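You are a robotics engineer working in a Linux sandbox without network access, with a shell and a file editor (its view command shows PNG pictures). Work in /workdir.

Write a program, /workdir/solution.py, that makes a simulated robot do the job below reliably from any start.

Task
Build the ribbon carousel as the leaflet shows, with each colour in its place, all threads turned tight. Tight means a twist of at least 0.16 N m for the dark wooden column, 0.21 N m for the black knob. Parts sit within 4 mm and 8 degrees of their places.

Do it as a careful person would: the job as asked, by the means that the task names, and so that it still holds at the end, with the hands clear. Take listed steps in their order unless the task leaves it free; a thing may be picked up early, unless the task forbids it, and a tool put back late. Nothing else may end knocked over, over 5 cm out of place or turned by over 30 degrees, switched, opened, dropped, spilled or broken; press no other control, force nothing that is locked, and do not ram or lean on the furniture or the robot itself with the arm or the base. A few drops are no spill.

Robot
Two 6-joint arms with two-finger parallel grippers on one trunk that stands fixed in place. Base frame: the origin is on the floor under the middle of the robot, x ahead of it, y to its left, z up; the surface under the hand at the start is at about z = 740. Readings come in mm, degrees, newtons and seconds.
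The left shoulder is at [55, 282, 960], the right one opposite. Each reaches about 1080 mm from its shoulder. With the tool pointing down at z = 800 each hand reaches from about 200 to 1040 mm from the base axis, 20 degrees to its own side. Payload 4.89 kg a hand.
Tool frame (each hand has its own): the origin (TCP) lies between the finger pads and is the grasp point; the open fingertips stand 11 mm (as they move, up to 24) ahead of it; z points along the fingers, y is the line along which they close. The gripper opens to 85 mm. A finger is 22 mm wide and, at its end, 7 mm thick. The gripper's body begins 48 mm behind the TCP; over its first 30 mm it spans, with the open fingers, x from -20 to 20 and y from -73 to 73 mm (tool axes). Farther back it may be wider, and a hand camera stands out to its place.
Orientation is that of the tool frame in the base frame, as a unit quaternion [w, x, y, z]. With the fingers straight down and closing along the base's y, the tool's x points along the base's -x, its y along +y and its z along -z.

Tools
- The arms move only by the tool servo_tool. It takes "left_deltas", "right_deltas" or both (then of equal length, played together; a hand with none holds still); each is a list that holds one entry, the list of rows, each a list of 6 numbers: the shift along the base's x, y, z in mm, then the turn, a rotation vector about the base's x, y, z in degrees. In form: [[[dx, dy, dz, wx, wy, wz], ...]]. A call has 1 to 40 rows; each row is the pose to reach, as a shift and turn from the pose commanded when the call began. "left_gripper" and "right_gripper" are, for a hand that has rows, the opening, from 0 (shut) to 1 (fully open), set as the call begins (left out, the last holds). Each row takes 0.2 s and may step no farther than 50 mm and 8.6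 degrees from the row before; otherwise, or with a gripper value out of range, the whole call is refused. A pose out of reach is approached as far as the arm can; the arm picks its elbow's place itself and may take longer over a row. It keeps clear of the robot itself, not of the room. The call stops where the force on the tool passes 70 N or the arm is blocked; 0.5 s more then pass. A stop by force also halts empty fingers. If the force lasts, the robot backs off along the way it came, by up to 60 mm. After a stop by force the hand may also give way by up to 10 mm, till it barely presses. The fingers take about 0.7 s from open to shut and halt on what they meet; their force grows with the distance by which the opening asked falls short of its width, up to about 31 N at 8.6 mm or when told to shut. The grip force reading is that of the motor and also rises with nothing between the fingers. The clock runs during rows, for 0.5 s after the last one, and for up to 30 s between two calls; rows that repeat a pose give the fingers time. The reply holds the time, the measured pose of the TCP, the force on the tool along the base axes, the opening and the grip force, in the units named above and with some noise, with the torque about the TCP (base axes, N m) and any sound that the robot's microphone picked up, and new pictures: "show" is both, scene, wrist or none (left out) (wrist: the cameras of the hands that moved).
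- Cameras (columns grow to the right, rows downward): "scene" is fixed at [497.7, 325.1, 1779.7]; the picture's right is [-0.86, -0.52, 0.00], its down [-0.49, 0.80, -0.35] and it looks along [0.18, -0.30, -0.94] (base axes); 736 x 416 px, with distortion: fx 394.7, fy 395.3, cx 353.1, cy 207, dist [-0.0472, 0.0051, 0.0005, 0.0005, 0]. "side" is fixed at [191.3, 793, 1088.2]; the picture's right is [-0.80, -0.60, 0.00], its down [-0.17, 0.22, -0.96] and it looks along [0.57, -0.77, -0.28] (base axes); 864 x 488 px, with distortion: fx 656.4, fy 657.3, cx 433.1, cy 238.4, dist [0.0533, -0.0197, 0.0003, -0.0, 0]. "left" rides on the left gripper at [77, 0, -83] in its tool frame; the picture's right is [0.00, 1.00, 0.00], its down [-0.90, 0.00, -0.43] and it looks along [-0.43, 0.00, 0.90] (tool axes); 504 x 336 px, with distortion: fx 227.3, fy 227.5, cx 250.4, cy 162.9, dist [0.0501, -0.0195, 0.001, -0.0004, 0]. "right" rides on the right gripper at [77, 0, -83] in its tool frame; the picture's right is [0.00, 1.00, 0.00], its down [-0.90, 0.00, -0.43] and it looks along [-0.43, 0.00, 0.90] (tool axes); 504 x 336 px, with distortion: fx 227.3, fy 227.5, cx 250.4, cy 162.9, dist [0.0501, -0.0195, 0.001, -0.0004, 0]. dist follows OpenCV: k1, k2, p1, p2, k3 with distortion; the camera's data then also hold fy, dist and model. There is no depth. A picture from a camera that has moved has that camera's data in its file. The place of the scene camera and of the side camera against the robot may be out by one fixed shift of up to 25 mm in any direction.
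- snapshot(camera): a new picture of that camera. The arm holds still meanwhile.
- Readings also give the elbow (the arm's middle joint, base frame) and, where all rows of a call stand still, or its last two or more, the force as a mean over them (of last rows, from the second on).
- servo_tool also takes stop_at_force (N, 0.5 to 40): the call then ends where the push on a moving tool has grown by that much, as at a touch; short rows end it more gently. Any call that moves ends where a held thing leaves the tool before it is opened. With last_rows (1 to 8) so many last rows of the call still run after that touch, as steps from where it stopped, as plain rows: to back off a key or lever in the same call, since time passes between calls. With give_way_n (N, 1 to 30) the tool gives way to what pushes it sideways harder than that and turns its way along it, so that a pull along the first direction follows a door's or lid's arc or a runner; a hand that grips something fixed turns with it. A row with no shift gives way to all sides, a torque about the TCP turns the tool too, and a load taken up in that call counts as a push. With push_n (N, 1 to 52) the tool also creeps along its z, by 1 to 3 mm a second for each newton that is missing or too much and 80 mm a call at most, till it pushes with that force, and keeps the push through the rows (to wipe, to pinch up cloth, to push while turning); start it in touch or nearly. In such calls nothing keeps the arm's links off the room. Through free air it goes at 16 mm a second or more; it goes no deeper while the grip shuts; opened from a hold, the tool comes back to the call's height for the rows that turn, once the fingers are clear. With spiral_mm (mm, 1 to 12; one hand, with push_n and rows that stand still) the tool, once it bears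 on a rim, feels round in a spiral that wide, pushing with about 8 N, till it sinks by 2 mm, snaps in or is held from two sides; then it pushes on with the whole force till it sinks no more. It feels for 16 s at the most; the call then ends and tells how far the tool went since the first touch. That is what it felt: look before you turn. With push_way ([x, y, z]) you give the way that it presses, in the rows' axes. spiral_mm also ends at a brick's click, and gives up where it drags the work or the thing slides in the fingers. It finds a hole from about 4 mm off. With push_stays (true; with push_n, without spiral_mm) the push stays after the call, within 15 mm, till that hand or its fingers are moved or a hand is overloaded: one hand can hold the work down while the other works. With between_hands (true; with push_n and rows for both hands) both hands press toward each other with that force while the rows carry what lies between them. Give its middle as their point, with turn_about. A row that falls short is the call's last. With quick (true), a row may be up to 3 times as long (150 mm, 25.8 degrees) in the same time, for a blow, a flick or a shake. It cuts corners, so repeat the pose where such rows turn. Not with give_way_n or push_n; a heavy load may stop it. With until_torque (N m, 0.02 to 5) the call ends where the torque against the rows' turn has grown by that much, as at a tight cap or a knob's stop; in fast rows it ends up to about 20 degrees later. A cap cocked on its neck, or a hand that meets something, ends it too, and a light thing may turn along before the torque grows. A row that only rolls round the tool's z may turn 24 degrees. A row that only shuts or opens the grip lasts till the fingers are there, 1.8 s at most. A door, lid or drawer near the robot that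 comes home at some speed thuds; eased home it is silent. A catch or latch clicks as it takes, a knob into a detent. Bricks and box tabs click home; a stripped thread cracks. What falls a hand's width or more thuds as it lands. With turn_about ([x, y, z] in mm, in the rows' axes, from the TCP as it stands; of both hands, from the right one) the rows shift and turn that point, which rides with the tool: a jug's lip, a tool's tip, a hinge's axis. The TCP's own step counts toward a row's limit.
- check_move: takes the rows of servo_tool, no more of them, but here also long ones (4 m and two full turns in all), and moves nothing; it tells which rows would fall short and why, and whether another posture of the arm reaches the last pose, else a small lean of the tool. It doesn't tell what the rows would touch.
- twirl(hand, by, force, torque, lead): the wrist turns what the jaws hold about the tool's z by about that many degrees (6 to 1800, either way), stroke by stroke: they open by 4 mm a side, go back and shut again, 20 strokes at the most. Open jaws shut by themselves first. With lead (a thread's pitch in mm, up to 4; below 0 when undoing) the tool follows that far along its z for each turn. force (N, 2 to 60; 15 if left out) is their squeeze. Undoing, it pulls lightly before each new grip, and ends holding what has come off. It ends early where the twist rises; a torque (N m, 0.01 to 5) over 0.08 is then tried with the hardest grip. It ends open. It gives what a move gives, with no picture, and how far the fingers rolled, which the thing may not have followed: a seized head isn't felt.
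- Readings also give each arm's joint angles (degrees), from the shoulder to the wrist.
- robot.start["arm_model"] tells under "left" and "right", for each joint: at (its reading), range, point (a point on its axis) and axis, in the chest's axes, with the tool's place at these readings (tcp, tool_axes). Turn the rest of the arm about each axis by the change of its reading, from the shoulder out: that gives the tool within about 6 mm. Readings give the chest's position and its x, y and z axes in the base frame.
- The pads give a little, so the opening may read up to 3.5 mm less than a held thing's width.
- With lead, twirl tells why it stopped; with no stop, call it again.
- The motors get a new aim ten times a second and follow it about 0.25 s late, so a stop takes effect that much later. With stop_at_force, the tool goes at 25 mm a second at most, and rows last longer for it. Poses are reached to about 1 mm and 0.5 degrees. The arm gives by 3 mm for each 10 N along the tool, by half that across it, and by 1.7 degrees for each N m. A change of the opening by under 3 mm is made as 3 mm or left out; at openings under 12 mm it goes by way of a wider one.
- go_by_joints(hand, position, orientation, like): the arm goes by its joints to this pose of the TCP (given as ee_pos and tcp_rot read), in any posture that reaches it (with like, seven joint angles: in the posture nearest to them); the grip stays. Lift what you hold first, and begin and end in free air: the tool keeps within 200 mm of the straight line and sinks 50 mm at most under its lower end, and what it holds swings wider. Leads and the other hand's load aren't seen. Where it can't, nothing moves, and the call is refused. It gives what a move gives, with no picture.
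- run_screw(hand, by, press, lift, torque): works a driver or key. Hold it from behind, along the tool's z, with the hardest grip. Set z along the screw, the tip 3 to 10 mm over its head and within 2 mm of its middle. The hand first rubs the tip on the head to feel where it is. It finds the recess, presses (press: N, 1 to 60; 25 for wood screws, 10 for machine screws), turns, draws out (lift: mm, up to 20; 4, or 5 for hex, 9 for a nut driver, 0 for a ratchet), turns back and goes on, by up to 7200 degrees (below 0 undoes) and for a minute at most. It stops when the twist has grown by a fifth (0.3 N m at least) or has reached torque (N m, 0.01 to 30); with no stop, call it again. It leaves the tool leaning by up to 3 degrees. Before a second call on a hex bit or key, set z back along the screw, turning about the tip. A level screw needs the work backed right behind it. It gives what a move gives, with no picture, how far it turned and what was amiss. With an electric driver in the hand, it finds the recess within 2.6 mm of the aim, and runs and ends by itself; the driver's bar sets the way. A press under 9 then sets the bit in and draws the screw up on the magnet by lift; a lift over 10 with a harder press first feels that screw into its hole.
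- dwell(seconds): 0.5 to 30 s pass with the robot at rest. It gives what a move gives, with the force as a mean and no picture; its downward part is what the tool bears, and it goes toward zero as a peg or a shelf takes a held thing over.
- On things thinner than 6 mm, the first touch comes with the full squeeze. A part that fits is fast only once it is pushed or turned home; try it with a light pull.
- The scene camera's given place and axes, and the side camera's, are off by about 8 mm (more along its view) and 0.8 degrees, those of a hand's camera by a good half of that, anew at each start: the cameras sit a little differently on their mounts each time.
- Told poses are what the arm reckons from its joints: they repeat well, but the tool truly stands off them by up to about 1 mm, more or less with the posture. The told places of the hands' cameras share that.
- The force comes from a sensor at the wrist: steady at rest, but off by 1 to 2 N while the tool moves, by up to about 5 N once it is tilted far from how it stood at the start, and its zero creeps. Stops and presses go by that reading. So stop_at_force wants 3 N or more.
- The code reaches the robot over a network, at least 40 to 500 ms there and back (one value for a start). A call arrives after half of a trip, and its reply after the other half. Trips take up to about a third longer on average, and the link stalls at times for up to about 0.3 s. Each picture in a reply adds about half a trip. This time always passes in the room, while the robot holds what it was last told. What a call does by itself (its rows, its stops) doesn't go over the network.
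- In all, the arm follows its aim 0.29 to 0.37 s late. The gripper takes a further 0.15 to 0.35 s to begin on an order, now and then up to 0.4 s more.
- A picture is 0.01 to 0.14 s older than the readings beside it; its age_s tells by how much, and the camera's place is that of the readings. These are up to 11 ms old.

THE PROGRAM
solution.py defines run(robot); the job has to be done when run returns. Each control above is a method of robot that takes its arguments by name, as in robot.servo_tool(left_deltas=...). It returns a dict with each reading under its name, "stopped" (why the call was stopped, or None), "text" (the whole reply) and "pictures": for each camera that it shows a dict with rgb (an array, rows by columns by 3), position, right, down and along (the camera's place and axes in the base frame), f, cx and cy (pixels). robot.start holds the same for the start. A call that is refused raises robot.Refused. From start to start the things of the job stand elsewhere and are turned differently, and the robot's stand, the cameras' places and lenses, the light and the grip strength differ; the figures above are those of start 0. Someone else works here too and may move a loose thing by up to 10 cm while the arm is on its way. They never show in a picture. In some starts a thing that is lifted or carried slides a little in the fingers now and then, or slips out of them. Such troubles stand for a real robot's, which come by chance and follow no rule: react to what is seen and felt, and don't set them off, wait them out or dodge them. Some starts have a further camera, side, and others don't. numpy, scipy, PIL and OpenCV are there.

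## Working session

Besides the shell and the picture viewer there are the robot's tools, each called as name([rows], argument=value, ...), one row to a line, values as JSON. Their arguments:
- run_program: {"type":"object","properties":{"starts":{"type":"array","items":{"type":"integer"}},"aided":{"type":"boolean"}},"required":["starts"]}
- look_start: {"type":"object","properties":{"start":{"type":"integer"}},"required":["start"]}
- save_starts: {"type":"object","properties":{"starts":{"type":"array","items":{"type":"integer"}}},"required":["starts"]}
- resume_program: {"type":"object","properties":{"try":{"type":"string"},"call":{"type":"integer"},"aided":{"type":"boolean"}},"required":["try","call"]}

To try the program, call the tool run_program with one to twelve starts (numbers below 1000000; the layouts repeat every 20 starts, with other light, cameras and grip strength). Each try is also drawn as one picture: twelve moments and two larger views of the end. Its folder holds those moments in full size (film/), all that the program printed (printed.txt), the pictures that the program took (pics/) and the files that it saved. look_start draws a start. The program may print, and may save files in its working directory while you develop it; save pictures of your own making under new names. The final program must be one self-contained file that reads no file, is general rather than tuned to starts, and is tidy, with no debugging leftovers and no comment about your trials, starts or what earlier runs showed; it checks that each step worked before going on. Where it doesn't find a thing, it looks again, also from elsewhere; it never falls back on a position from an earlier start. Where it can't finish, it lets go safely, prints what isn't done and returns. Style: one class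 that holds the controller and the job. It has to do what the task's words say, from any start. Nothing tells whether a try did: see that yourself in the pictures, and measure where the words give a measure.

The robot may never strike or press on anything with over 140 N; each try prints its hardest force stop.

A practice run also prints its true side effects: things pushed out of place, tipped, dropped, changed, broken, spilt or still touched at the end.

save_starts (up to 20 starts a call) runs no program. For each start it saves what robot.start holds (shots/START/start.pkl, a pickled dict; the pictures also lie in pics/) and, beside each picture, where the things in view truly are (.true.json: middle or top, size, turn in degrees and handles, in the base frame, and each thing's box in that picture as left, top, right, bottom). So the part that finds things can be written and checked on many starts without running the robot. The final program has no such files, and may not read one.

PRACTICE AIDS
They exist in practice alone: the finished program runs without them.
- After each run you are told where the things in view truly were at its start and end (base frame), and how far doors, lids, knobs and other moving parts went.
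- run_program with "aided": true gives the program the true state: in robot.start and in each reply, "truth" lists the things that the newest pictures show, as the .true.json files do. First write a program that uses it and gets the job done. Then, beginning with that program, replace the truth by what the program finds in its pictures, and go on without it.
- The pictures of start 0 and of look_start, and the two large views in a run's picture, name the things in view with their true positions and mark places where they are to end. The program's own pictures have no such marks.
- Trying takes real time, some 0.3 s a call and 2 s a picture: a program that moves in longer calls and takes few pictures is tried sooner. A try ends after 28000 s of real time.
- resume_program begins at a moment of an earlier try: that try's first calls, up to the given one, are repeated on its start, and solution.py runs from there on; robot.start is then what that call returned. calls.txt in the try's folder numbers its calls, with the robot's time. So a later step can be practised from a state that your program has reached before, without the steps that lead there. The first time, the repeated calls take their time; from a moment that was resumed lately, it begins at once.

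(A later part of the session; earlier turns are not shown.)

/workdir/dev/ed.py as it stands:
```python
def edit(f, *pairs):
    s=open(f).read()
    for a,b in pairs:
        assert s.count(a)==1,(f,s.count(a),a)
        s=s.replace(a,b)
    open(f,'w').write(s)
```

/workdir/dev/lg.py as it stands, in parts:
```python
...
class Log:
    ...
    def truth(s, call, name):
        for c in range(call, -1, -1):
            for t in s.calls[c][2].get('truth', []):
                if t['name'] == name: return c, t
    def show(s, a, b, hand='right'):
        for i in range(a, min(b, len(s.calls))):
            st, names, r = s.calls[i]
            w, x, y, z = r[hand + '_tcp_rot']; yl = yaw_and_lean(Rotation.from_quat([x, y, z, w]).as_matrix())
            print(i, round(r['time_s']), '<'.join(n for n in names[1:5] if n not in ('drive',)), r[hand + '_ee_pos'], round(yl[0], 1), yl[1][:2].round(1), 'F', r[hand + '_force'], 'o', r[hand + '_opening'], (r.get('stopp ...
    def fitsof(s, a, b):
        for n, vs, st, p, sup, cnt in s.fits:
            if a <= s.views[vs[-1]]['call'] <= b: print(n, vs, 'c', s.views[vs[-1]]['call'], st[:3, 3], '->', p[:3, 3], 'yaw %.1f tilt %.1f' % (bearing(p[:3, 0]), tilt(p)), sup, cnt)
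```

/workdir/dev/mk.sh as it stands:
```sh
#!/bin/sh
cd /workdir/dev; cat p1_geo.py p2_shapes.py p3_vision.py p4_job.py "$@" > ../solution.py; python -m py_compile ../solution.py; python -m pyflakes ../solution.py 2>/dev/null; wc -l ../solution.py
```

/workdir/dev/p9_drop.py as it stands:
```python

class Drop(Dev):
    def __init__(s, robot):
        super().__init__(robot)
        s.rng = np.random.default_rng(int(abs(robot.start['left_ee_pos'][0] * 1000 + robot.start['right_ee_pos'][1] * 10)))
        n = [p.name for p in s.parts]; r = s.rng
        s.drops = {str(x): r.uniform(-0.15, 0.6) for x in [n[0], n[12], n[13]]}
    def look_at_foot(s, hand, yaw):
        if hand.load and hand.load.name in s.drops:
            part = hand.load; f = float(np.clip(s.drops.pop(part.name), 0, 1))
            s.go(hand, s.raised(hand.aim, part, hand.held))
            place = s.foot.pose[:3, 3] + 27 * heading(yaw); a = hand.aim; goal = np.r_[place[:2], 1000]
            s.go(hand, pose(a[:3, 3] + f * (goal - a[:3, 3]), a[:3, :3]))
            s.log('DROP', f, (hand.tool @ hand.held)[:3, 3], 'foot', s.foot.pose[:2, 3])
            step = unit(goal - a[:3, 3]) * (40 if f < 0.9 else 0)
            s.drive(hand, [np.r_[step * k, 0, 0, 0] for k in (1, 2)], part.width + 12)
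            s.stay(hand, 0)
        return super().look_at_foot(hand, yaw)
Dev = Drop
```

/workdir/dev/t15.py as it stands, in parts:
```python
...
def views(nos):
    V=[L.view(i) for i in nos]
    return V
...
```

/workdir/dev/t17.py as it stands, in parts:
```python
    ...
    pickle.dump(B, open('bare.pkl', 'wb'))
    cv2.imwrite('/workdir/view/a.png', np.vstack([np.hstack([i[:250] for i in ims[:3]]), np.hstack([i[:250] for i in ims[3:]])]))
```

```bash
cd /workdir/dev && python - <<'E'
from ed import edit
edit('p9_drop.py',("[n[0], n[12], n[13]]}","[n[0], r.choice(n[1:12]), n[13]]}"))
E
./mk.sh p9_dev.py p9_drop.py
```

```text
1431 ../solution.py
```

run_program(starts=[212,213,214,215,216,217,218,219,221,224,226,228], aided=true)

```text
start 212: the program ran to its end; ended at 337 s after 161 calls; force stops 0; side effects: none; picture: runs/020_start212/film.png
truly, at the start (base frame, mm): carousel foot middle [615.0, 49.0, 758.0], turned -175.0 degrees; wooden spindle middle [522.0, -298.0, 807.0], turned -91.0 degrees; wooden spindle middle [597.0, -300.0, 807.0], turned -91.0 degrees; wooden spindle middle [672.0, -302.0, 807.0], turned -91.0 degrees; purple ribbon spool middle [584.0, 433.0, 767.0], turned -95.0 degrees; yellow ribbon spool middle [764.0, 510.0, 765.0], turned -123.0 degrees; red ribbon spool middle [607.0, 329.0, 761.0], turned 140.0 degrees; teal ribbon spool middle [544.0, 533.0, 760.0], turned 3.0 degrees; pink ribbon spool middle [652.0, 483.0, 756.0], turned -177.0 degrees; blue ribbon spool middle [655.0, 415.0, 761.0], turned -90.0 degrees; orange ribbon spool middle [730.0, 361.0, 760.0], turned 47.0 degrees; green ribbon spool middle [509.0, 335.0, 756.0], turned -86.0 degrees; three-armed cover middle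 [734.0, -178.0, 760.0], turned -91.0 degrees; dark wooden column middle [584.0, -220.0, 808.0], turned -91.0 degrees; black knob middle [567.0, -168.0, 758.0], turned 43.0 degrees; ribbon spool board middle [655.0, 415.0, 743.0], turned -90.0 degrees
truly, at the end (base frame, mm): carousel foot middle [615.0, 49.0, 758.0], turned -175.0 degrees; wooden spindle middle [522.0, -298.0, 807.0], turned -91.0 degrees; wooden spindle middle [597.0, -300.0, 807.0], turned -90.0 degrees; wooden spindle middle [672.0, -302.0, 807.0], turned -91.0 degrees; purple ribbon spool middle [584.0, 433.0, 767.0], turned -95.0 degrees; yellow ribbon spool middle [764.0, 510.0, 765.0], turned -123.0 degrees; red ribbon spool middle [607.0, 329.0, 761.0], turned 140.0 degrees; teal ribbon spool middle [544.0, 533.0, 760.0], turned 3.0 degrees; pink ribbon spool middle [652.0, 483.0, 756.0], turned -177.0 degrees; blue ribbon spool middle [655.0, 415.0, 761.0], turned -90.0 degrees; orange ribbon spool middle [730.0, 361.0, 760.0], turned 47.0 degrees; green ribbon spool middle [509.0, 335.0, 756.0], turned -86.0 degrees; three-armed cover middle [734.0, -178.0, 760.0], turned -92.0 degrees; dark wooden column middle [656.0, -223.0, 759.0], turned 150.0 degrees; black knob middle [553.0, -172.0, 758.0], turned 56.0 degrees; closet door middle [527.0, -616.0, 1056.0], slid to 880.0 (shut 0.0, open 880.0)
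truly, parts that move: closet door slides from 0 (shut) to 880 (open) mm: 880 at the start, 880 to 880 on the way, 880 at the end
Trouble: the dark wooden column left the fingers.
Trouble: the fingers did not get round the dark wooden column.
Trouble: the fingers did not get round the dark wooden column.
Trouble: the fingers did not get round the dark wooden column.
Trouble: the fingers did not get round the dark wooden column.
Trouble: the fingers did not get round the dark wooden column.
Trouble: the fingers did not get round the dark wooden column.
Trouble: the fingers did not get round the dark wooden column.
Not done: dark wooden column, back spindle, left spindle, right spindle, blue spool, red spool, purple spool, orange spool, teal spool, yellow spool, green spool, pink spool, cover, black knob.

start 213: the program ran to its end; ended at 1295 s after 686 calls; force stops 0; side effects: none; picture: runs/020_start213/film.png
truly, at the start (base frame, mm): carousel foot middle [664.0, 100.0, 758.0], turned -174.0 degrees; wooden spindle middle [582.0, -271.0, 807.0], turned -95.0 degrees; wooden spindle middle [657.0, -278.0, 807.0], turned -95.0 degrees; wooden spindle middle [732.0, -285.0, 807.0], turned -95.0 degrees; purple ribbon spool middle [543.0, 487.0, 767.0], turned -81.0 degrees; yellow ribbon spool middle [786.0, 494.0, 765.0], turned 101.0 degrees; red ribbon spool middle [665.0, 329.0, 761.0], turned 95.0 degrees; teal ribbon spool middle [626.0, 536.0, 760.0], turned -10.0 degrees; pink ribbon spool middle [705.0, 497.0, 756.0], turned -90.0 degrees; blue ribbon spool middle [669.0, 410.0, 761.0], turned 141.0 degrees; orange ribbon spool middle [817.0, 362.0, 760.0], turned 180.0 degrees; green ribbon spool middle [535.0, 285.0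, 755.0], turned 140.0 degrees; three-armed cover middle [802.0, -167.0, 760.0], turned -95.0 degrees; dark wooden column middle [650.0, -197.0, 808.0], turned -95.0 degrees; black knob middle [555.0, -95.0, 758.0], turned 144.0 degrees; ribbon spool board middle [705.0, 415.0, 743.0], turned -90.0 degrees
truly, at the end (base frame, mm): carousel foot middle [664.0, 100.0, 758.0], turned -175.0 degrees; wooden spindle middle [616.0, 123.0, 821.0], turned -163.0 degrees; wooden spindle middle [668.0, 46.0, 821.0], turned -73.0 degrees; wooden spindle middle [709.0, 131.0, 821.0], turned -72.0 degrees; purple ribbon spool middle [668.0, 46.0, 797.0], turned -114.0 degrees; yellow ribbon spool middle [668.0, 47.0, 837.0], turned 73.0 degrees; red ribbon spool middle [709.0, 131.0, 791.0], turned 103.0 degrees; teal ribbon spool middle [708.0, 131.0, 820.0], turned -7.0 degrees; pink ribbon spool middle [709.0, 131.0, 844.0], turned -83.0 degrees; blue ribbon spool middle [616.0, 123.0, 791.0], turned 144.0 degrees; orange ribbon spool middle [616.0, 124.0, 820.0], turned -177.0 degrees; green ribbon spool middle [616.0, 124.0, 844.0], turned 149.0 degrees; three-armed cover middle [675.0, 108.0, 869.0], turned -57.0 degrees; dark wooden column middle [664.0, 100.0, 823.0], turned -113.0 degrees; black knob middle [664.0, 100.0, 886.0], turned 119.0 degrees; closet door middle [577.0, -616.0, 1056.0], slid to 880.0 (shut 0.0, open 880.0)
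truly, parts that move: closet door slides from 0 (shut) to 880 (open) mm: 880 at the start, 880 to 880 on the way, 880 at the end
Trouble: the dark wooden column left the fingers.
Trouble: the right spindle left the fingers.
Trouble: the black knob left the fingers.
The carousel is built.

start 214: the program ran to its end; ended at 1398 s after 749 calls; force stops 0; side effects: none; picture: runs/020_start214/film.png
truly, at the start (base frame, mm): carousel foot middle [601.0, 81.0, 758.0], turned -41.0 degrees; wooden spindle middle [539.0, -279.0, 807.0], turned -91.0 degrees; wooden spindle middle [614.0, -281.0, 807.0], turned -91.0 degrees; wooden spindle middle [689.0, -283.0, 807.0], turned -91.0 degrees; purple ribbon spool middle [491.0, 457.0, 767.0], turned 20.0 degrees; yellow ribbon spool middle [742.0, 338.0, 765.0], turned 77.0 degrees; red ribbon spool middle [655.0, 333.0, 761.0], turned -90.0 degrees; teal ribbon spool middle [719.0, 548.0, 759.0], turned -96.0 degrees; pink ribbon spool middle [621.0, 486.0, 756.0], turned -54.0 degrees; blue ribbon spool middle [655.0, 415.0, 761.0], turned -90.0 degrees; orange ribbon spool middle [727.0, 473.0, 760.0], turned -147.0 degrees; green ribbon spool middle [534.0, 285.0, 755.0], turned 115.0 degrees; three-armed cover middle [751.0, -159.0, 760.0], turned -91.0 degrees; dark wooden column middle [601.0, -201.0, 808.0], turned -91.0 degrees; black knob middle [628.0, -102.0, 758.0], turned -5.0 degrees; ribbon spool board middle [655.0, 415.0, 743.0], turned -90.0 degrees
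truly, at the end (base frame, mm): carousel foot middle [601.0, 81.0, 758.0], turned -41.0 degrees; wooden spindle middle [549.0, 94.0, 821.0], turned -92.0 degrees; wooden spindle middle [616.0, 29.0, 821.0], turned -75.0 degrees; wooden spindle middle [639.0, 119.0, 821.0], turned -90.0 degrees; purple ribbon spool middle [638.0, 120.0, 797.0], turned 17.0 degrees; yellow ribbon spool middle [639.0, 119.0, 837.0], turned 81.0 degrees; red ribbon spool middle [548.0, 92.0, 792.0], turned -87.0 degrees; teal ribbon spool middle [549.0, 93.0, 821.0], turned -103.0 degrees; pink ribbon spool middle [550.0, 94.0, 844.0], turned -46.0 degrees; blue ribbon spool middle [618.0, 29.0, 791.0], turned -145.0 degrees; orange ribbon spool middle [617.0, 29.0, 820.0], turned -162.0 degrees; green ribbon spool middle [616.0, 29.0, 844.0], turned 84.0 degrees; three-armed cover middle [588.0, 85.0, 869.0], turned 73.0 degrees; dark wooden column middle [601.0, 81.0, 823.0], turned 147.0 degrees; black knob middle [601.0, 81.0, 886.0], turned -173.0 degrees; closet door middle [527.0, -616.0, 1056.0], slid to 880.0 (shut 0.0, open 880.0)
truly, parts that move: closet door slides from 0 (shut) to 880 (open) mm: 880 at the start, 880 to 880 on the way, 880 at the end
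Trouble: the dark wooden column left the fingers.
Trouble: the teal spool has moved.
Trouble: the pink spool left the fingers.
Trouble: the black knob left the fingers.
The carousel is built.

start 215: the program ran to its end; ended at 1463 s after 689 calls; force stops 0; side effects: none; picture: runs/020_start215/film.png
truly, at the start (base frame, mm): carousel foot middle [574.0, 104.0, 758.0], turned 53.0 degrees; wooden spindle middle [485.0, -305.0, 807.0], turned -90.0 degrees; wooden spindle middle [560.0, -305.0, 807.0], turned -90.0 degrees; wooden spindle middle [635.0, -305.0, 807.0], turned -90.0 degrees; purple ribbon spool middle [515.0, 407.0, 767.0], turned -80.0 degrees; yellow ribbon spool middle [715.0, 507.0, 765.0], turned -49.0 degrees; red ribbon spool middle [605.0, 333.0, 761.0], turned -90.0 degrees; teal ribbon spool middle [429.0, 317.0, 758.0], turned 71.0 degrees; pink ribbon spool middle [564.0, 503.0, 756.0], turned 82.0 degrees; blue ribbon spool middle [605.0, 415.0, 761.0], turned -90.0 degrees; orange ribbon spool middle [708.0, 383.0, 760.0], turned -169.0 degrees; green ribbon spool middle [500.0, 333.0, 756.0], turned -90.0 degrees; three-armed cover middle [694.0, -180.0, 760.0], turned -90.0 degrees; dark wooden column middle [545.0, -225.0, 808.0], turned -90.0 degrees; black knob middle [717.0, -270.0, 758.0], turned 5.0 degrees; ribbon spool board middle [605.0, 415.0, 743.0], turned -90.0 degrees
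truly, at the end (base frame, mm): carousel foot middle [574.0, 104.0, 758.0], turned 53.0 degrees; wooden spindle middle [623.0, 125.0, 821.0], turned -84.0 degrees; wooden spindle middle [567.0, 50.0, 821.0], turned -98.0 degrees; wooden spindle middle [530.0, 136.0, 821.0], turned -97.0 degrees; purple ribbon spool middle [531.0, 137.0, 797.0], turned -84.0 degrees; yellow ribbon spool middle [531.0, 136.0, 837.0], turned -56.0 degrees; red ribbon spool middle [566.0, 50.0, 791.0], turned -36.0 degrees; teal ribbon spool middle [568.0, 51.0, 820.0], turned -9.0 degrees; pink ribbon spool middle [567.0, 51.0, 844.0], turned 120.0 degrees; blue ribbon spool middle [624.0, 126.0, 791.0], turned -97.0 degrees; orange ribbon spool middle [623.0, 125.0, 820.0], turned -176.0 degrees; green ribbon spool middle [624.0, 125.0, 844.0], turned -96.0 degrees; three-armed cover middle [587.0, 109.0, 869.0], turned -66.0 degrees; dark wooden column middle [574.0, 104.0, 823.0], turned -96.0 degrees; black knob middle [574.0, 104.0, 886.0], turned -170.0 degrees; closet door middle [477.0, -616.0, 1056.0], slid to 880.0 (shut 0.0, open 880.0)
truly, parts that move: closet door slides from 0 (shut) to 880 (open) mm: 880 at the start, 880 to 880 on the way, 880 at the end
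Trouble: the dark wooden column left the fingers.
Trouble: the left spindle left the fingers.
Trouble: the green spool has moved.
Trouble: the black knob left the fingers.
The carousel is built.

start 216: the program ran to its end; ended at 1562 s after 734 calls; force stops 0; side effects: none; picture: runs/020_start216/film.png
truly, at the start (base frame, mm): carousel foot middle [773.0, -17.0, 758.0], turned -155.0 degrees; wooden spindle middle [664.0, -394.0, 807.0], turned -85.0 degrees; wooden spindle middle [739.0, -387.0, 807.0], turned -85.0 degrees; wooden spindle middle [814.0, -380.0, 807.0], turned -85.0 degrees; purple ribbon spool middle [582.0, 204.0, 766.0], turned -114.0 degrees; yellow ribbon spool middle [827.0, 404.0, 765.0], turned -175.0 degrees; red ribbon spool middle [755.0, 233.0, 761.0], turned -90.0 degrees; teal ribbon spool middle [582.0, 381.0, 759.0], turned 94.0 degrees; pink ribbon spool middle [697.0, 308.0, 756.0], turned -83.0 degrees; blue ribbon spool middle [823.0, 309.0, 761.0], turned 86.0 degrees; orange ribbon spool middle [848.0, 229.0, 760.0], turned 36.0 degrees; green ribbon spool middle [682.0, 183.0, 755.0], turned 14.0 degrees; three-armed cover middle [861.0, -251.0, 760.0], turned -85.0 degrees; dark wooden column middle [717.0, -309.0, 808.0], turned -85.0 degrees; black knob middle [757.0, -181.0, 758.0], turned -131.0 degrees; ribbon spool board middle [755.0, 315.0, 743.0], turned -90.0 degrees
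truly, at the end (base frame, mm): carousel foot middle [773.0, -18.0, 758.0], turned -156.0 degrees; wooden spindle middle [795.0, -68.0, 821.0], turned -169.0 degrees; wooden spindle middle [805.0, 25.0, 821.0], turned -75.0 degrees; wooden spindle middle [719.0, -13.0, 821.0], turned -84.0 degrees; purple ribbon spool middle [794.0, -67.0, 797.0], turned -164.0 degrees; yellow ribbon spool middle [796.0, -67.0, 837.0], turned -106.0 degrees; red ribbon spool middle [805.0, 25.0, 791.0], turned -66.0 degrees; teal ribbon spool middle [805.0, 25.0, 820.0], turned 118.0 degrees; pink ribbon spool middle [805.0, 25.0, 844.0], turned -74.0 degrees; blue ribbon spool middle [719.0, -13.0, 791.0], turned 79.0 degrees; orange ribbon spool middle [720.0, -13.0, 820.0], turned 33.0 degrees; green ribbon spool middle [720.0, -13.0, 844.0], turned 8.0 degrees; three-armed cover middle [781.0, -8.0, 869.0], turned -37.0 degrees; dark wooden column middle [773.0, -18.0, 823.0], turned -70.0 degrees; black knob middle [773.0, -18.0, 886.0], turned -170.0 degrees; closet door middle [627.0, -716.0, 1056.0], slid to 880.0 (shut 0.0, open 880.0)
truly, parts that move: closet door slides from 0 (shut) to 880 (open) mm: 880 at the start, 880 to 880 on the way, 880 at the end
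Trouble: the dark wooden column left the fingers.
Trouble: the back spindle left the fingers.
Trouble: the orange spool has moved.
Trouble: the black knob left the fingers.
The carousel is built.

start 217: the program ran to its end; ended at 1429 s after 750 calls; force stops 0; side effects: none; picture: runs/020_start217/film.png
truly, at the start (base frame, mm): carousel foot middle [598.0, 76.0, 758.0], turned 59.0 degrees; wooden spindle middle [548.0, -348.0, 807.0], turned -85.0 degrees; wooden spindle middle [623.0, -341.0, 807.0], turned -85.0 degrees; wooden spindle middle [697.0, -335.0, 807.0], turned -85.0 degrees; purple ribbon spool middle [569.0, 384.0, 767.0], turned 145.0 degrees; yellow ribbon spool middle [723.0, 460.0, 765.0], turned 58.0 degrees; red ribbon spool middle [623.0, 275.0, 761.0], turned -69.0 degrees; teal ribbon spool middle [567.0, 461.0, 760.0], turned 2.0 degrees; pink ribbon spool middle [646.0, 444.0, 756.0], turned -178.0 degrees; blue ribbon spool middle [665.0, 357.0, 761.0], turned -92.0 degrees; orange ribbon spool middle [768.0, 306.0, 760.0], turned 71.0 degrees; green ribbon spool middle [487.0, 259.0, 754.0], turned -118.0 degrees; three-armed cover middle [745.0, -206.0, 760.0], turned -85.0 degrees; dark wooden column middle [601.0, -263.0, 808.0], turned -85.0 degrees; black knob middle [508.0, -141.0, 758.0], turned -22.0 degrees; ribbon spool board middle [665.0, 357.0, 743.0], turned -92.0 degrees
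truly, at the end (base frame, mm): carousel foot middle [598.0, 76.0, 758.0], turned 60.0 degrees; wooden spindle middle [597.0, 22.0, 821.0], turned 84.0 degrees; wooden spindle middle [646.0, 102.0, 821.0], turned -85.0 degrees; wooden spindle middle [553.0, 105.0, 821.0], turned -86.0 degrees; purple ribbon spool middle [552.0, 104.0, 797.0], turned 113.0 degrees; yellow ribbon spool middle [553.0, 104.0, 837.0], turned 57.0 degrees; red ribbon spool middle [597.0, 22.0, 791.0], turned -12.0 degrees; teal ribbon spool middle [597.0, 22.0, 820.0], turned 46.0 degrees; pink ribbon spool middle [597.0, 22.0, 844.0], turned -135.0 degrees; blue ribbon spool middle [646.0, 102.0, 791.0], turned -93.0 degrees; orange ribbon spool middle [646.0, 102.0, 820.0], turned 85.0 degrees; green ribbon spool middle [646.0, 102.0, 844.0], turned -119.0 degrees; three-armed cover middle [611.0, 82.0, 869.0], turned -64.0 degrees; dark wooden column middle [598.0, 76.0, 823.0], turned 89.0 degrees; black knob middle [598.0, 76.0, 886.0], turned -129.0 degrees; closet door middle [527.0, -666.0, 1056.0], slid to 880.0 (shut 0.0, open 880.0)
truly, parts that move: closet door slides from 0 (shut) to 880 (open) mm: 880 at the start, 880 to 880 on the way, 880 at the end
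Trouble: the dark wooden column left the fingers.
Trouble: the left spindle left the fingers.
Trouble: the black knob left the fingers.
The carousel is built.

start 218: the program ran to its end; ended at 1172 s after 582 calls; force stops 0; side effects: none; picture: runs/020_start218/film.png
truly, at the start (base frame, mm): carousel foot middle [699.0, 93.0, 758.0], turned -110.0 degrees; wooden spindle middle [539.0, -298.0, 807.0], turned -93.0 degrees; wooden spindle middle [614.0, -301.0, 807.0], turned -93.0 degrees; wooden spindle middle [688.0, -305.0, 807.0], turned -93.0 degrees; purple ribbon spool middle [539.0, 460.0, 767.0], turned 2.0 degrees; yellow ribbon spool middle [711.0, 489.0, 765.0], turned 87.0 degrees; red ribbon spool middle [723.0, 325.0, 761.0], turned 3.0 degrees; teal ribbon spool middle [555.0, 526.0, 760.0], turned -92.0 degrees; pink ribbon spool middle [625.0, 527.0, 756.0], turned -160.0 degrees; blue ribbon spool middle [638.0, 420.0, 761.0], turned 69.0 degrees; orange ribbon spool middle [753.0, 416.0, 760.0], turned 136.0 degrees; green ribbon spool middle [565.0, 286.0, 755.0], turned 69.0 degrees; three-armed cover middle [753.0, -183.0, 760.0], turned -93.0 degrees; dark wooden column middle [603.0, -221.0, 808.0], turned -93.0 degrees; black knob middle [489.0, -343.0, 752.0], turned 124.0 degrees; carousel parts board middle [663.0, -214.0, 751.0], turned -93.0 degrees
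truly, at the end (base frame, mm): carousel foot middle [699.0, 92.0, 758.0], turned -110.0 degrees; wooden spindle middle [690.0, 146.0, 821.0], turned -83.0 degrees; wooden spindle middle [657.0, 59.0, 821.0], turned -99.0 degrees; wooden spindle middle [750.0, 74.0, 821.0], turned -101.0 degrees; purple ribbon spool middle [750.0, 74.0, 797.0], turned -32.0 degrees; yellow ribbon spool middle [750.0, 74.0, 837.0], turned 82.0 degrees; red ribbon spool middle [690.0, 146.0, 791.0], turned -31.0 degrees; teal ribbon spool middle [690.0, 146.0, 820.0], turned -142.0 degrees; pink ribbon spool middle [691.0, 146.0, 844.0], turned 164.0 degrees; blue ribbon spool middle [657.0, 59.0, 791.0], turned 82.0 degrees; orange ribbon spool middle [657.0, 59.0, 820.0], turned -127.0 degrees; green ribbon spool middle [657.0, 60.0, 844.0], turned 64.0 degrees; three-armed cover middle [697.0, 107.0, 869.0], turned 9.0 degrees; dark wooden column middle [699.0, 92.0, 823.0], turned -103.0 degrees; black knob middle [699.0, 17.0, 773.0], turned 131.0 degrees; closet door middle [527.0, -616.0, 1056.0], slid to 880.0 (shut 0.0, open 880.0)
truly, parts that move: closet door slides from 0 (shut) to 880 (open) mm: 880 at the start, 880 to 880 on the way, 880 at the end
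Trouble: the dark wooden column left the fingers.
Trouble: the orange spool left the fingers.
Trouble: the black knob left the fingers.
Trouble: something is in the way to the black knob.
Trouble: something is in the way to the black knob.
Trouble: the fingers did not get round the black knob.
Trouble: something is in the way to the black knob.
Trouble: something is in the way to the black knob.
Trouble: the fingers did not get round the black knob.
Trouble: something is in the way to the black knob.
Not done: black knob.

start 219: the program ran to its end; ended at 1818 s after 888 calls; force stops 0; side effects: none; picture: runs/020_start219/film.png
truly, at the start (base frame, mm): carousel foot middle [627.0, 50.0, 758.0], turned 149.0 degrees; wooden spindle middle [507.0, -326.0, 807.0], turned -86.0 degrees; wooden spindle middle [582.0, -320.0, 807.0], turned -86.0 degrees; wooden spindle middle [657.0, -315.0, 807.0], turned -86.0 degrees; purple ribbon spool middle [526.0, 464.0, 767.0], turned 22.0 degrees; yellow ribbon spool middle [625.0, 373.0, 765.0], turned -90.0 degrees; red ribbon spool middle [705.0, 291.0, 761.0], turned -51.0 degrees; teal ribbon spool middle [444.0, 472.0, 760.0], turned 54.0 degrees; pink ribbon spool middle [605.0, 447.0, 756.0], turned -90.0 degrees; blue ribbon spool middle [585.0, 287.0, 761.0], turned -117.0 degrees; orange ribbon spool middle [702.0, 396.0, 760.0], turned 178.0 degrees; green ribbon spool middle [452.0, 273.0, 756.0], turned 134.0 degrees; three-armed cover middle [706.0, -186.0, 760.0], turned -86.0 degrees; dark wooden column middle [561.0, -242.0, 808.0], turned -86.0 degrees; black knob middle [434.0, -316.0, 755.0], turned 93.0 degrees; carousel parts board middle [620.0, -227.0, 751.0],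 turned -86.0 degrees
truly, at the end (base frame, mm): 
truly, parts that move: closet door slides from 0 (shut) to 880 (open) mm: 880 at the start, 880 to 880 on the way, 880 at the end
Trouble: the dark wooden column left the fingers.
Trouble: the left spindle left the fingers.
Trouble: the black knob left the fingers.
Trouble: the fingers did not get round the black knob.
Trouble: the fingers did not get round the black knob.
Trouble: the fingers did not get round the black knob.
Trouble: the fingers did not get round the black knob.
Trouble: the fingers did not get round the black knob.
Trouble: the fingers did not get round the black knob.
Trouble: the fingers did not get round the black knob.
Not done: black knob.

start 221: the program ran to its end; ended at 739 s after 244 calls; force stops 0; side effects: rib column on the floor; picture: runs/020_start221/film.png
truly, at the start (base frame, mm): carousel foot middle [702.0, -10.0, 758.0], turned -135.0 degrees; wooden spindle middle [592.0, -378.0, 807.0], turned -91.0 degrees; wooden spindle middle [667.0, -379.0, 807.0], turned -91.0 degrees; wooden spindle middle [741.0, -381.0, 807.0], turned -91.0 degrees; purple ribbon spool middle [533.0, 214.0, 766.0], turned 129.0 degrees; yellow ribbon spool middle [658.0, 328.0, 765.0], turned -1.0 degrees; red ribbon spool middle [707.0, 237.0, 761.0], turned -92.0 degrees; teal ribbon spool middle [576.0, 400.0, 760.0], turned -120.0 degrees; pink ribbon spool middle [657.0, 401.0, 756.0], turned -106.0 degrees; blue ribbon spool middle [734.0, 349.0, 761.0], turned 148.0 degrees; orange ribbon spool middle [788.0, 246.0, 760.0], turned -113.0 degrees; green ribbon spool middle [638.0, 240.0, 756.0], turned 163.0 degrees; three-armed cover middle [803.0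, -257.0, 760.0], turned -91.0 degrees; dark wooden column middle [653.0, -299.0, 808.0], turned -91.0 degrees; black knob middle [564.0, -194.0, 758.0], turned -178.0 degrees; carousel parts board middle [713.0, -290.0, 751.0], turned -91.0 degrees
truly, at the end (base frame, mm): carousel foot middle [702.0, -10.0, 758.0], turned -135.0 degrees; wooden spindle middle [592.0, -378.0, 807.0], turned -91.0 degrees; wooden spindle middle [667.0, -379.0, 807.0], turned -91.0 degrees; wooden spindle middle [741.0, -381.0, 807.0], turned -91.0 degrees; purple ribbon spool middle [533.0, 214.0, 766.0], turned 129.0 degrees; yellow ribbon spool middle [658.0, 328.0, 765.0], turned -1.0 degrees; red ribbon spool middle [707.0, 237.0, 761.0], turned -92.0 degrees; teal ribbon spool middle [576.0, 400.0, 760.0], turned -120.0 degrees; pink ribbon spool middle [657.0, 401.0, 756.0], turned -106.0 degrees; blue ribbon spool middle [734.0, 349.0, 761.0], turned 148.0 degrees; orange ribbon spool middle [788.0, 246.0, 760.0], turned -113.0 degrees; green ribbon spool middle [638.0, 240.0, 756.0], turned 163.0 degrees; three-armed cover middle [803.0, -257.0, 760.0], turned -91.0 degrees; dark wooden column middle [483.0, -54.0, 13.0], turned 31.0 degrees; black knob middle [564.0, -194.0, 758.0], turned -178.0 degrees; closet door middle [577.0, -716.0, 1056.0], slid to 880.0 (shut 0.0, open 880.0)
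truly, parts that move: closet door slides from 0 (shut) to 880 (open) mm: 880 at the start, 880 to 880 on the way, 880 at the end
Trouble: the dark wooden column left the fingers.
Trouble: the dark wooden column is nowhere to be seen.
Trouble: the dark wooden column is nowhere to be seen.
Trouble: the dark wooden column is nowhere to be seen.
Trouble: the dark wooden column is nowhere to be seen.
Trouble: the dark wooden column is nowhere to be seen.
Trouble: the dark wooden column is nowhere to be seen.
Trouble: the dark wooden column is nowhere to be seen.
Not done: dark wooden column, back spindle, left spindle, right spindle, blue spool, red spool, purple spool, orange spool, teal spool, yellow spool, green spool, pink spool, cover, black knob.

start 224: the program ran to its end; ended at 1415 s after 730 calls; force stops 0; side effects: none; picture: runs/020_start224/film.png
truly, at the start (base frame, mm): carousel foot middle [651.0, 14.0, 758.0], turned 34.0 degrees; wooden spindle middle [587.0, -342.0, 807.0], turned -91.0 degrees; wooden spindle middle [662.0, -343.0, 807.0], turned -91.0 degrees; wooden spindle middle [737.0, -344.0, 807.0], turned -91.0 degrees; purple ribbon spool middle [623.0, 272.0, 767.0], turned -22.0 degrees; yellow ribbon spool middle [807.0, 422.0, 765.0], turned -13.0 degrees; red ribbon spool middle [701.0, 289.0, 761.0], turned -88.0 degrees; teal ribbon spool middle [574.0, 481.0, 760.0], turned 72.0 degrees; pink ribbon spool middle [657.0, 462.0, 756.0], turned 137.0 degrees; blue ribbon spool middle [698.0, 371.0, 761.0], turned -88.0 degrees; orange ribbon spool middle [769.0, 349.0, 760.0], turned -179.0 degrees; green ribbon spool middle [529.0, 312.0, 755.0], turned 98.0 degrees; three-armed cover middle [798.0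, -220.0, 760.0], turned -91.0 degrees; dark wooden column middle [649.0, -262.0, 808.0], turned -91.0 degrees; black knob middle [798.0, -321.0, 758.0], turned 129.0 degrees; ribbon spool board middle [698.0, 371.0, 743.0], turned -88.0 degrees
truly, at the end (base frame, mm): carousel foot middle [651.0, 14.0, 758.0], turned 34.0 degrees; wooden spindle middle [705.0, 18.0, 821.0], turned -87.0 degrees; wooden spindle middle [622.0, 60.0, 821.0], turned -103.0 degrees; wooden spindle middle [627.0, -34.0, 821.0], turned 172.0 degrees; purple ribbon spool middle [622.0, 59.0, 797.0], turned -32.0 degrees; yellow ribbon spool middle [622.0, 60.0, 837.0], turned -25.0 degrees; red ribbon spool middle [627.0, -33.0, 791.0], turned -54.0 degrees; teal ribbon spool middle [627.0, -33.0, 820.0], turned 106.0 degrees; pink ribbon spool middle [627.0, -33.0, 844.0], turned 155.0 degrees; blue ribbon spool middle [705.0, 18.0, 791.0], turned -84.0 degrees; orange ribbon spool middle [705.0, 18.0, 820.0], turned -175.0 degrees; green ribbon spool middle [705.0, 18.0, 844.0], turned 101.0 degrees; three-armed cover middle [645.0, 3.0, 869.0], turned 153.0 degrees; dark wooden column middle [651.0, 14.0, 823.0], turned -89.0 degrees; black knob middle [651.0, 14.0, 886.0], turned -34.0 degrees; closet door middle [577.0, -666.0, 1056.0], slid to 880.0 (shut 0.0, open 880.0)
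truly, parts that move: closet door slides from 0 (shut) to 880 (open) mm: 880 at the start, 880 to 880 on the way, 880 at the end
Trouble: the dark wooden column left the fingers.
Trouble: the left spindle left the fingers.
Trouble: the black knob left the fingers.
The carousel is built.

start 226: the program ran to its end; ended at 1099 s after 350 calls; force stops 0; side effects: none; picture: runs/020_start226/film.png
truly, at the start (base frame, mm): carousel foot middle [791.0, -35.0, 758.0], turned -1.0 degrees; wooden spindle middle [622.0, -423.0, 807.0], turned -101.0 degrees; wooden spindle middle [695.0, -437.0, 807.0], turned -101.0 degrees; wooden spindle middle [769.0, -452.0, 807.0], turned -101.0 degrees; purple ribbon spool middle [926.0, 334.0, 766.0], turned -82.0 degrees; yellow ribbon spool middle [831.0, 325.0, 765.0], turned 14.0 degrees; red ribbon spool middle [711.0, 203.0, 761.0], turned 87.0 degrees; teal ribbon spool middle [683.0, 397.0, 759.0], turned 180.0 degrees; pink ribbon spool middle [755.0, 347.0, 756.0], turned -90.0 degrees; blue ribbon spool middle [755.0, 265.0, 761.0], turned -90.0 degrees; orange ribbon spool middle [840.0, 243.0, 760.0], turned 54.0 degrees; green ribbon spool middle [592.0, 136.0, 755.0], turned 70.0 degrees; three-armed cover middle [851.0, -341.0, 760.0], turned -101.0 degrees; dark wooden column middle [696.0, -356.0, 808.0], turned -101.0 degrees; black knob middle [717.0, -231.0, 758.0], turned 177.0 degrees; ribbon spool board middle [755.0, 265.0, 743.0], turned -90.0 degrees
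truly, at the end (base frame, mm): carousel foot middle [791.0, -35.0, 758.0], turned -1.0 degrees; wooden spindle middle [627.0, -423.0, 807.0], turned -102.0 degrees; wooden spindle middle [700.0, -438.0, 807.0], turned -102.0 degrees; wooden spindle middle [773.0, -453.0, 807.0], turned -102.0 degrees; purple ribbon spool middle [926.0, 334.0, 766.0], turned -82.0 degrees; yellow ribbon spool middle [831.0, 325.0, 765.0], turned 14.0 degrees; red ribbon spool middle [711.0, 203.0, 761.0], turned 87.0 degrees; teal ribbon spool middle [683.0, 397.0, 759.0], turned 180.0 degrees; pink ribbon spool middle [755.0, 347.0, 756.0], turned -90.0 degrees; blue ribbon spool middle [755.0, 265.0, 761.0], turned -90.0 degrees; orange ribbon spool middle [840.0, 243.0, 760.0], turned 54.0 degrees; green ribbon spool middle [592.0, 136.0, 755.0], turned 70.0 degrees; three-armed cover middle [856.0, -343.0, 760.0], turned -102.0 degrees; dark wooden column middle [653.0, -187.0, 753.0], turned 70.0 degrees; black knob middle [723.0, -231.0, 758.0], turned 176.0 degrees; carousel parts board middle [762.0, -359.0, 751.0], turned -102.0 degrees
Trouble: the dark wooden column left the fingers.
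Trouble: there is no room to put the dark wooden column down.
Trouble: there is no room to put the dark wooden column down.
Trouble: there is no room to put the dark wooden column down.
Trouble: there is no room to put the dark wooden column down.
Trouble: there is no room to put the dark wooden column down.
Trouble: there is no room to put the dark wooden column down.
Trouble: there is no room to put the dark wooden column down.
Trouble: the dark wooden column left the fingers.
Not done: dark wooden column, back spindle, left spindle, right spindle, blue spool, red spool, purple spool, orange spool, teal spool, yellow spool, green spool, pink spool, cover, black knob.

start 228: the program ran to its end; ended at 1311 s after 720 calls; force stops 0; side effects: none; picture: runs/020_start228/film.png
truly, at the start (base frame, mm): carousel foot middle [776.0, 83.0, 758.0], turned -93.0 degrees; wooden spindle middle [639.0, -288.0, 807.0], turned -92.0 degrees; wooden spindle middle [714.0, -290.0, 807.0], turned -92.0 degrees; wooden spindle middle [789.0, -293.0, 807.0], turned -92.0 degrees; purple ribbon spool middle [647.0, 374.0, 767.0], turned 59.0 degrees; yellow ribbon spool middle [840.0, 505.0, 765.0], turned -97.0 degrees; red ribbon spool middle [739.0, 327.0, 761.0], turned -98.0 degrees; teal ribbon spool middle [656.0, 474.0, 760.0], turned -79.0 degrees; pink ribbon spool middle [735.0, 508.0, 756.0], turned -61.0 degrees; blue ribbon spool middle [746.0, 413.0, 761.0], turned -88.0 degrees; orange ribbon spool middle [828.0, 389.0, 760.0], turned -24.0 degrees; green ribbon spool middle [651.0, 278.0, 755.0], turned -122.0 degrees; three-armed cover middle [851.0, -169.0, 760.0], turned -92.0 degrees; dark wooden column middle [701.0, -210.0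, 808.0], turned -92.0 degrees; black knob middle [853.0, -302.0, 758.0], turned 26.0 degrees; carousel parts board middle [762.0, -202.0, 751.0], turned -92.0 degrees
truly, at the end (base frame, mm): carousel foot middle [775.0, 83.0, 758.0], turned -94.0 degrees; wooden spindle middle [829.0, 78.0, 821.0], turned -66.0 degrees; wooden spindle middle [753.0, 132.0, 821.0], turned -102.0 degrees; wooden spindle middle [744.0, 39.0, 821.0], turned -83.0 degrees; purple ribbon spool middle [828.0, 79.0, 797.0], turned 55.0 degrees; yellow ribbon spool middle [829.0, 78.0, 837.0], turned -101.0 degrees; red ribbon spool middle [752.0, 131.0, 791.0], turned -133.0 degrees; teal ribbon spool middle [752.0, 133.0, 820.0], turned -103.0 degrees; pink ribbon spool middle [752.0, 133.0, 844.0], turned -81.0 degrees; blue ribbon spool middle [745.0, 38.0, 791.0], turned -61.0 degrees; orange ribbon spool middle [744.0, 38.0, 820.0], turned 2.0 degrees; green ribbon spool middle [743.0, 39.0, 844.0], turned -111.0 degrees; three-armed cover middle [770.0, 96.0, 869.0], turned 22.0 degrees; dark wooden column middle [775.0, 83.0, 823.0], turned -99.0 degrees; black knob middle [775.0, 83.0, 886.0], turned 171.0 degrees; closet door middle [627.0, -616.0, 1056.0], slid to 880.0 (shut 0.0, open 880.0)
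truly, parts that move: closet door slides from 0 (shut) to 880 (open) mm: 880 at the start, 880 to 880 on the way, 880 at the end
Trouble: the dark wooden column left the fingers.
Trouble: the teal spool left the fingers.
Trouble: the black knob left the fingers.
The carousel is built.
```

```bash
cd /workdir/runs; for s in 226 212; do echo == $s;  grep -v begin 020_start$s/events.txt | cut -c1-140 | sed 's/dark wooden column//g' | sed -n 4,13p; done; echo == 221;  grep -v begin 020_start221/events.txt | cut -c1-140 | sed 's/dark wooden column//g' | sed -n 2,5p; echo == 219; grep knob 020_start219/events.txt | grep -v begin | cut -c1-140 | sed 's/black knob//g' | tail -n +4 | head -14
```

```text
== 226
 141 c58 : TROUBLE the  left the fingers
 156 c68 : take yaw/lean 80.2 [ 4.7  -0.81  0.  ] pitch 90.0 open 41.5 at [ 753.   -320.59  755.33] tilt 85.23
 196 c82 : set_down [568.38 -94.73 756.02] [ 0.77 -0.64  0.  ]
 206 c89 : take yaw/lean -41.26 [33.56 38.25  0.  ] pitch 35.0 open 41.5 at [571.18 -94.01 749.02] tilt 85.89
 228 c98 : load moved [-1.4  -0.46  2.14] [ 0.04 -0.49  0.05] 0.53 view 36
 241 c101 : NOTE travel touched [ 683.1 -357.4  864.1] [ 682.09 -356.98  858.15]
 253 c104 : NOTE travel touched [603.6  10.2 858. ] [603.17  10.47 851.73]
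 263 c107 : NOTE travel touched [653.5  85.6 857.9] [653.17  85.47 851.73]
 274 c110 : NOTE travel touched [853.3  85.5 857.9] [853.17  85.47 851.73]
 274 c110 : TROUBLE there is no room to put the  down
== 212
 140 c58 : TROUBLE the  left the fingers
 153 c68 : take yaw/lean 61.01 [ 3.04 -1.69  0.  ] pitch 90.0 open 41.5 at [ 636.45 -259.64  756.33] tilt 86.52
 169 c75 : TROUBLE the fingers did not get round the 
 178 c82 : take yaw/lean 61.13 [ 3.07 -1.69  0.  ] pitch 90.0 open 41.5 at [ 636.5  -259.68  756.19] tilt 86.5
 194 c89 : TROUBLE the fingers did not get round the 
 205 c96 : take yaw/lean 61.04 [ 2.6  -1.44  0.  ] pitch 90.0 open 41.5 at [ 636.75 -259.44  756.37] tilt 87.03
 220 c103 : TROUBLE the fingers did not get round the 
 231 c110 : take yaw/lean -118.94 [ 2.57 -1.42  0.  ] pitch 90.0 open 41.5 at [ 636.45 -259.55  756.81] tilt 87.07
 248 c117 : TROUBLE the fingers did not get round the 
 261 c124 : take yaw/lean 60.98 [-18.74  10.39   0.  ] pitch 65.0 open 41.5 at [ 636.55 -259.54  755.78] tilt 86.43
== 221
 130 c56 : DROP 0.26 [ 671.85 -224.1   901.99] foot [701.86 -10.38]
 131 c57 : NOTE heard thud
 133 c58 : NOTE heard thud, thud
 133 c58 : TROUBLE the  left the fingers
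== 219
1063 c571 : set_down [ 560.63 -242.12  743.67] [ 0. -0.  1.]
1070 c576 : take yaw/lean -0.0 [ 0. -0.  0.] pitch 0.0 open 47.5 at [ 561.18 -242.01  745.5 ] tilt 0.0
1090 c586 : DROP 0.57 [613.98 -76.5  940.9 ] foot [627.19  50.5 ]
1093 c587 : NOTE heard thud, thud
1095 c588 : TROUBLE the  left the fingers
1114 c598 : take yaw/lean 45.0 [ 24.75 -24.75   0.  ] pitch 35.0 open 47.5 at [680.72 -77.79 736.73] tilt 0.0
1151 c612 : set_down [680.54 -77.44 739.23] [-0. -0.  1.]
1159 c617 : take yaw/lean 45.0 [ 24.75 -24.75   0.  ] pitch 35.0 open 47.5 at [683.48 -74.81 736.71] tilt 0.0
1194 c631 : set_down [683.8  -75.31 739.3 ] [-0.01  0.01  1.  ]
1202 c636 : take yaw/lean 60.0 [ 30.31 -17.5    0.  ] pitch 35.0 open 47.5 at [686.63 -72.09 737.26] tilt 0.0
1238 c650 : set_down [687.07 -72.04 739.55] [-0.   -0.01  1.  ]
1248 c655 : take yaw/lean 60.0 [ 30.31 -17.5    0.  ] pitch 35.0 open 47.5 at [691.23 -65.42 736.77] tilt 0.0
1265 c662 : TROUBLE the fingers did not get round the 
1275 c667 : take yaw/lean 90.0 [35.  0.  0.] pitch 35.0 open 47.5 at [691.01 -65.55 737.28] tilt 0.0
```

```bash
cd /workdir/dev && python - <<'E'
from lg import *
L=Log('020_start226')
for c in (89,98): print(c,[ (t['centre'],t.get('tilt'),t.get('yaw')) for t in [L.truth(c,'dark wooden column')[1]]])
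L.show(94,102)
ims=[]
def pick(L,call): 
    i=min(range(len(L.views)),key=lambda i:abs(L.views[i]['call']-call)); return L.views[i]['v']['rgb'], L.views[i]['call']
for run,calls in (('020_start226',(92,98)),('020_start212',(68,74)),('020_start219',(598,604))):
    L=Log(run)
    for c in calls:
        im,cc=pick(L,c); im=np.ascontiguousarray(im[:,:,::-1]); cv2.putText(im,f'{run[-3:]} c{cc}',(5,20),0,0.6,(0,0,255),2); ims.append(im)
cv2.imwrite('/workdir/view/a.png',np.vstack([np.hstack(ims[:3]),np.hstack(ims[3:])]))
L=Log('020_start212'); L.show(72,76); L.fitsof(71,75)
L=Log('020_start219'); print(L.truth(598,'black knob')[1])
E
```

```text
89 [([602.0, -121.0, 753.0], 91, 50.0)]
98 [([602.0, -121.0, 783.0], 91, 49.0)]
94 222 feel<take<stand_up<fetch [642.8, -157.3, 767.0] -41.3 [33.9 39.1] F [0.3, 0.0, -0.2] o 41.6 
95 223 stay<look<take<stand_up [643.0, -157.4, 767.1] -41.2 [33.9 38.9] F [0.5, 0.2, -0.2] o 41.6 
96 225 stay<close_on<take<stand_up [643.0, -157.4, 767.1] -41.2 [33.9 38.9] F [0.7, 0.2, -0.2] o 27.1 
97 226 go<take<stand_up<fetch [643.0, -157.3, 796.6] -41.2 [33.9 38.9] F [0.7, 0.4, -1.7] o 27.1 
98 228 stay<look<stand_up<fetch [643.0, -157.3, 796.5] -41.2 [33.9 38.9] F [0.6, 0.2, -1.6] o 27.1 
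99 231 go<travel<set_down<stand_up [642.9, -157.6, 935.4] -41.2 [33.8 39. ] F [0.3, 0.2, -1.6] o 27.1 
100 235 go<travel<set_down<stand_up [681.4, -357.1, 1000.2] -0.1 [ -0.3 -34.4] F [0.1, -0.5, 0.1] o 27.1 
101 241 feel<travel<set_down<stand_up [683.1, -357.4, 864.1] -0.1 [ -0.3 -34.3] F [0.4, -0.8, 0.4] o 27.1 stopped in row 8 (right hand): the force on the to
72 164 go<reach<take<stand_up [664.7, -209.1, 816.3] 61.0 [ 4.  -2.2] F [-0.4, -0.2, 0.5] o 41.3 
73 166 feel<take<stand_up<fetch [666.4, -206.5, 781.9] 61.0 [ 3.8 -2.2] F [-0.1, -0.9, 0.6] o 41.3 stopped in row 6 (right hand): the force on the to
74 167 stay<look<take<stand_up [666.4, -206.5, 781.9] 61.0 [ 3.8 -2.2] F [0.2, -0.8, 0.4] o 41.3 
75 169 go<take<stand_up<fetch [664.1, -209.8, 815.9] 60.5 [ 4.5 -2.4] F [0.0, -0.7, -1.1] o 41.3 
refine [26, 27, 28, 29] c 71 [ 636.45 -259.64  756.33] -> [ 636.22 -259.46  755.28] yaw 39.2 tilt 85.3 0.75 0
take [30] c 74 [ 636.22 -259.46  755.28] -> [ 636.08 -259.41  755.28] yaw 60.7 tilt 85.3 0.61 0
{'name': 'black knob', 'centre': [681.0, -78.0, 752.0], 'size': [32.0, 32.0, 25.0], 'yaw': -22.0, 'tilt': 180, 'foot_top_z': [740.0, 765.0]}
```

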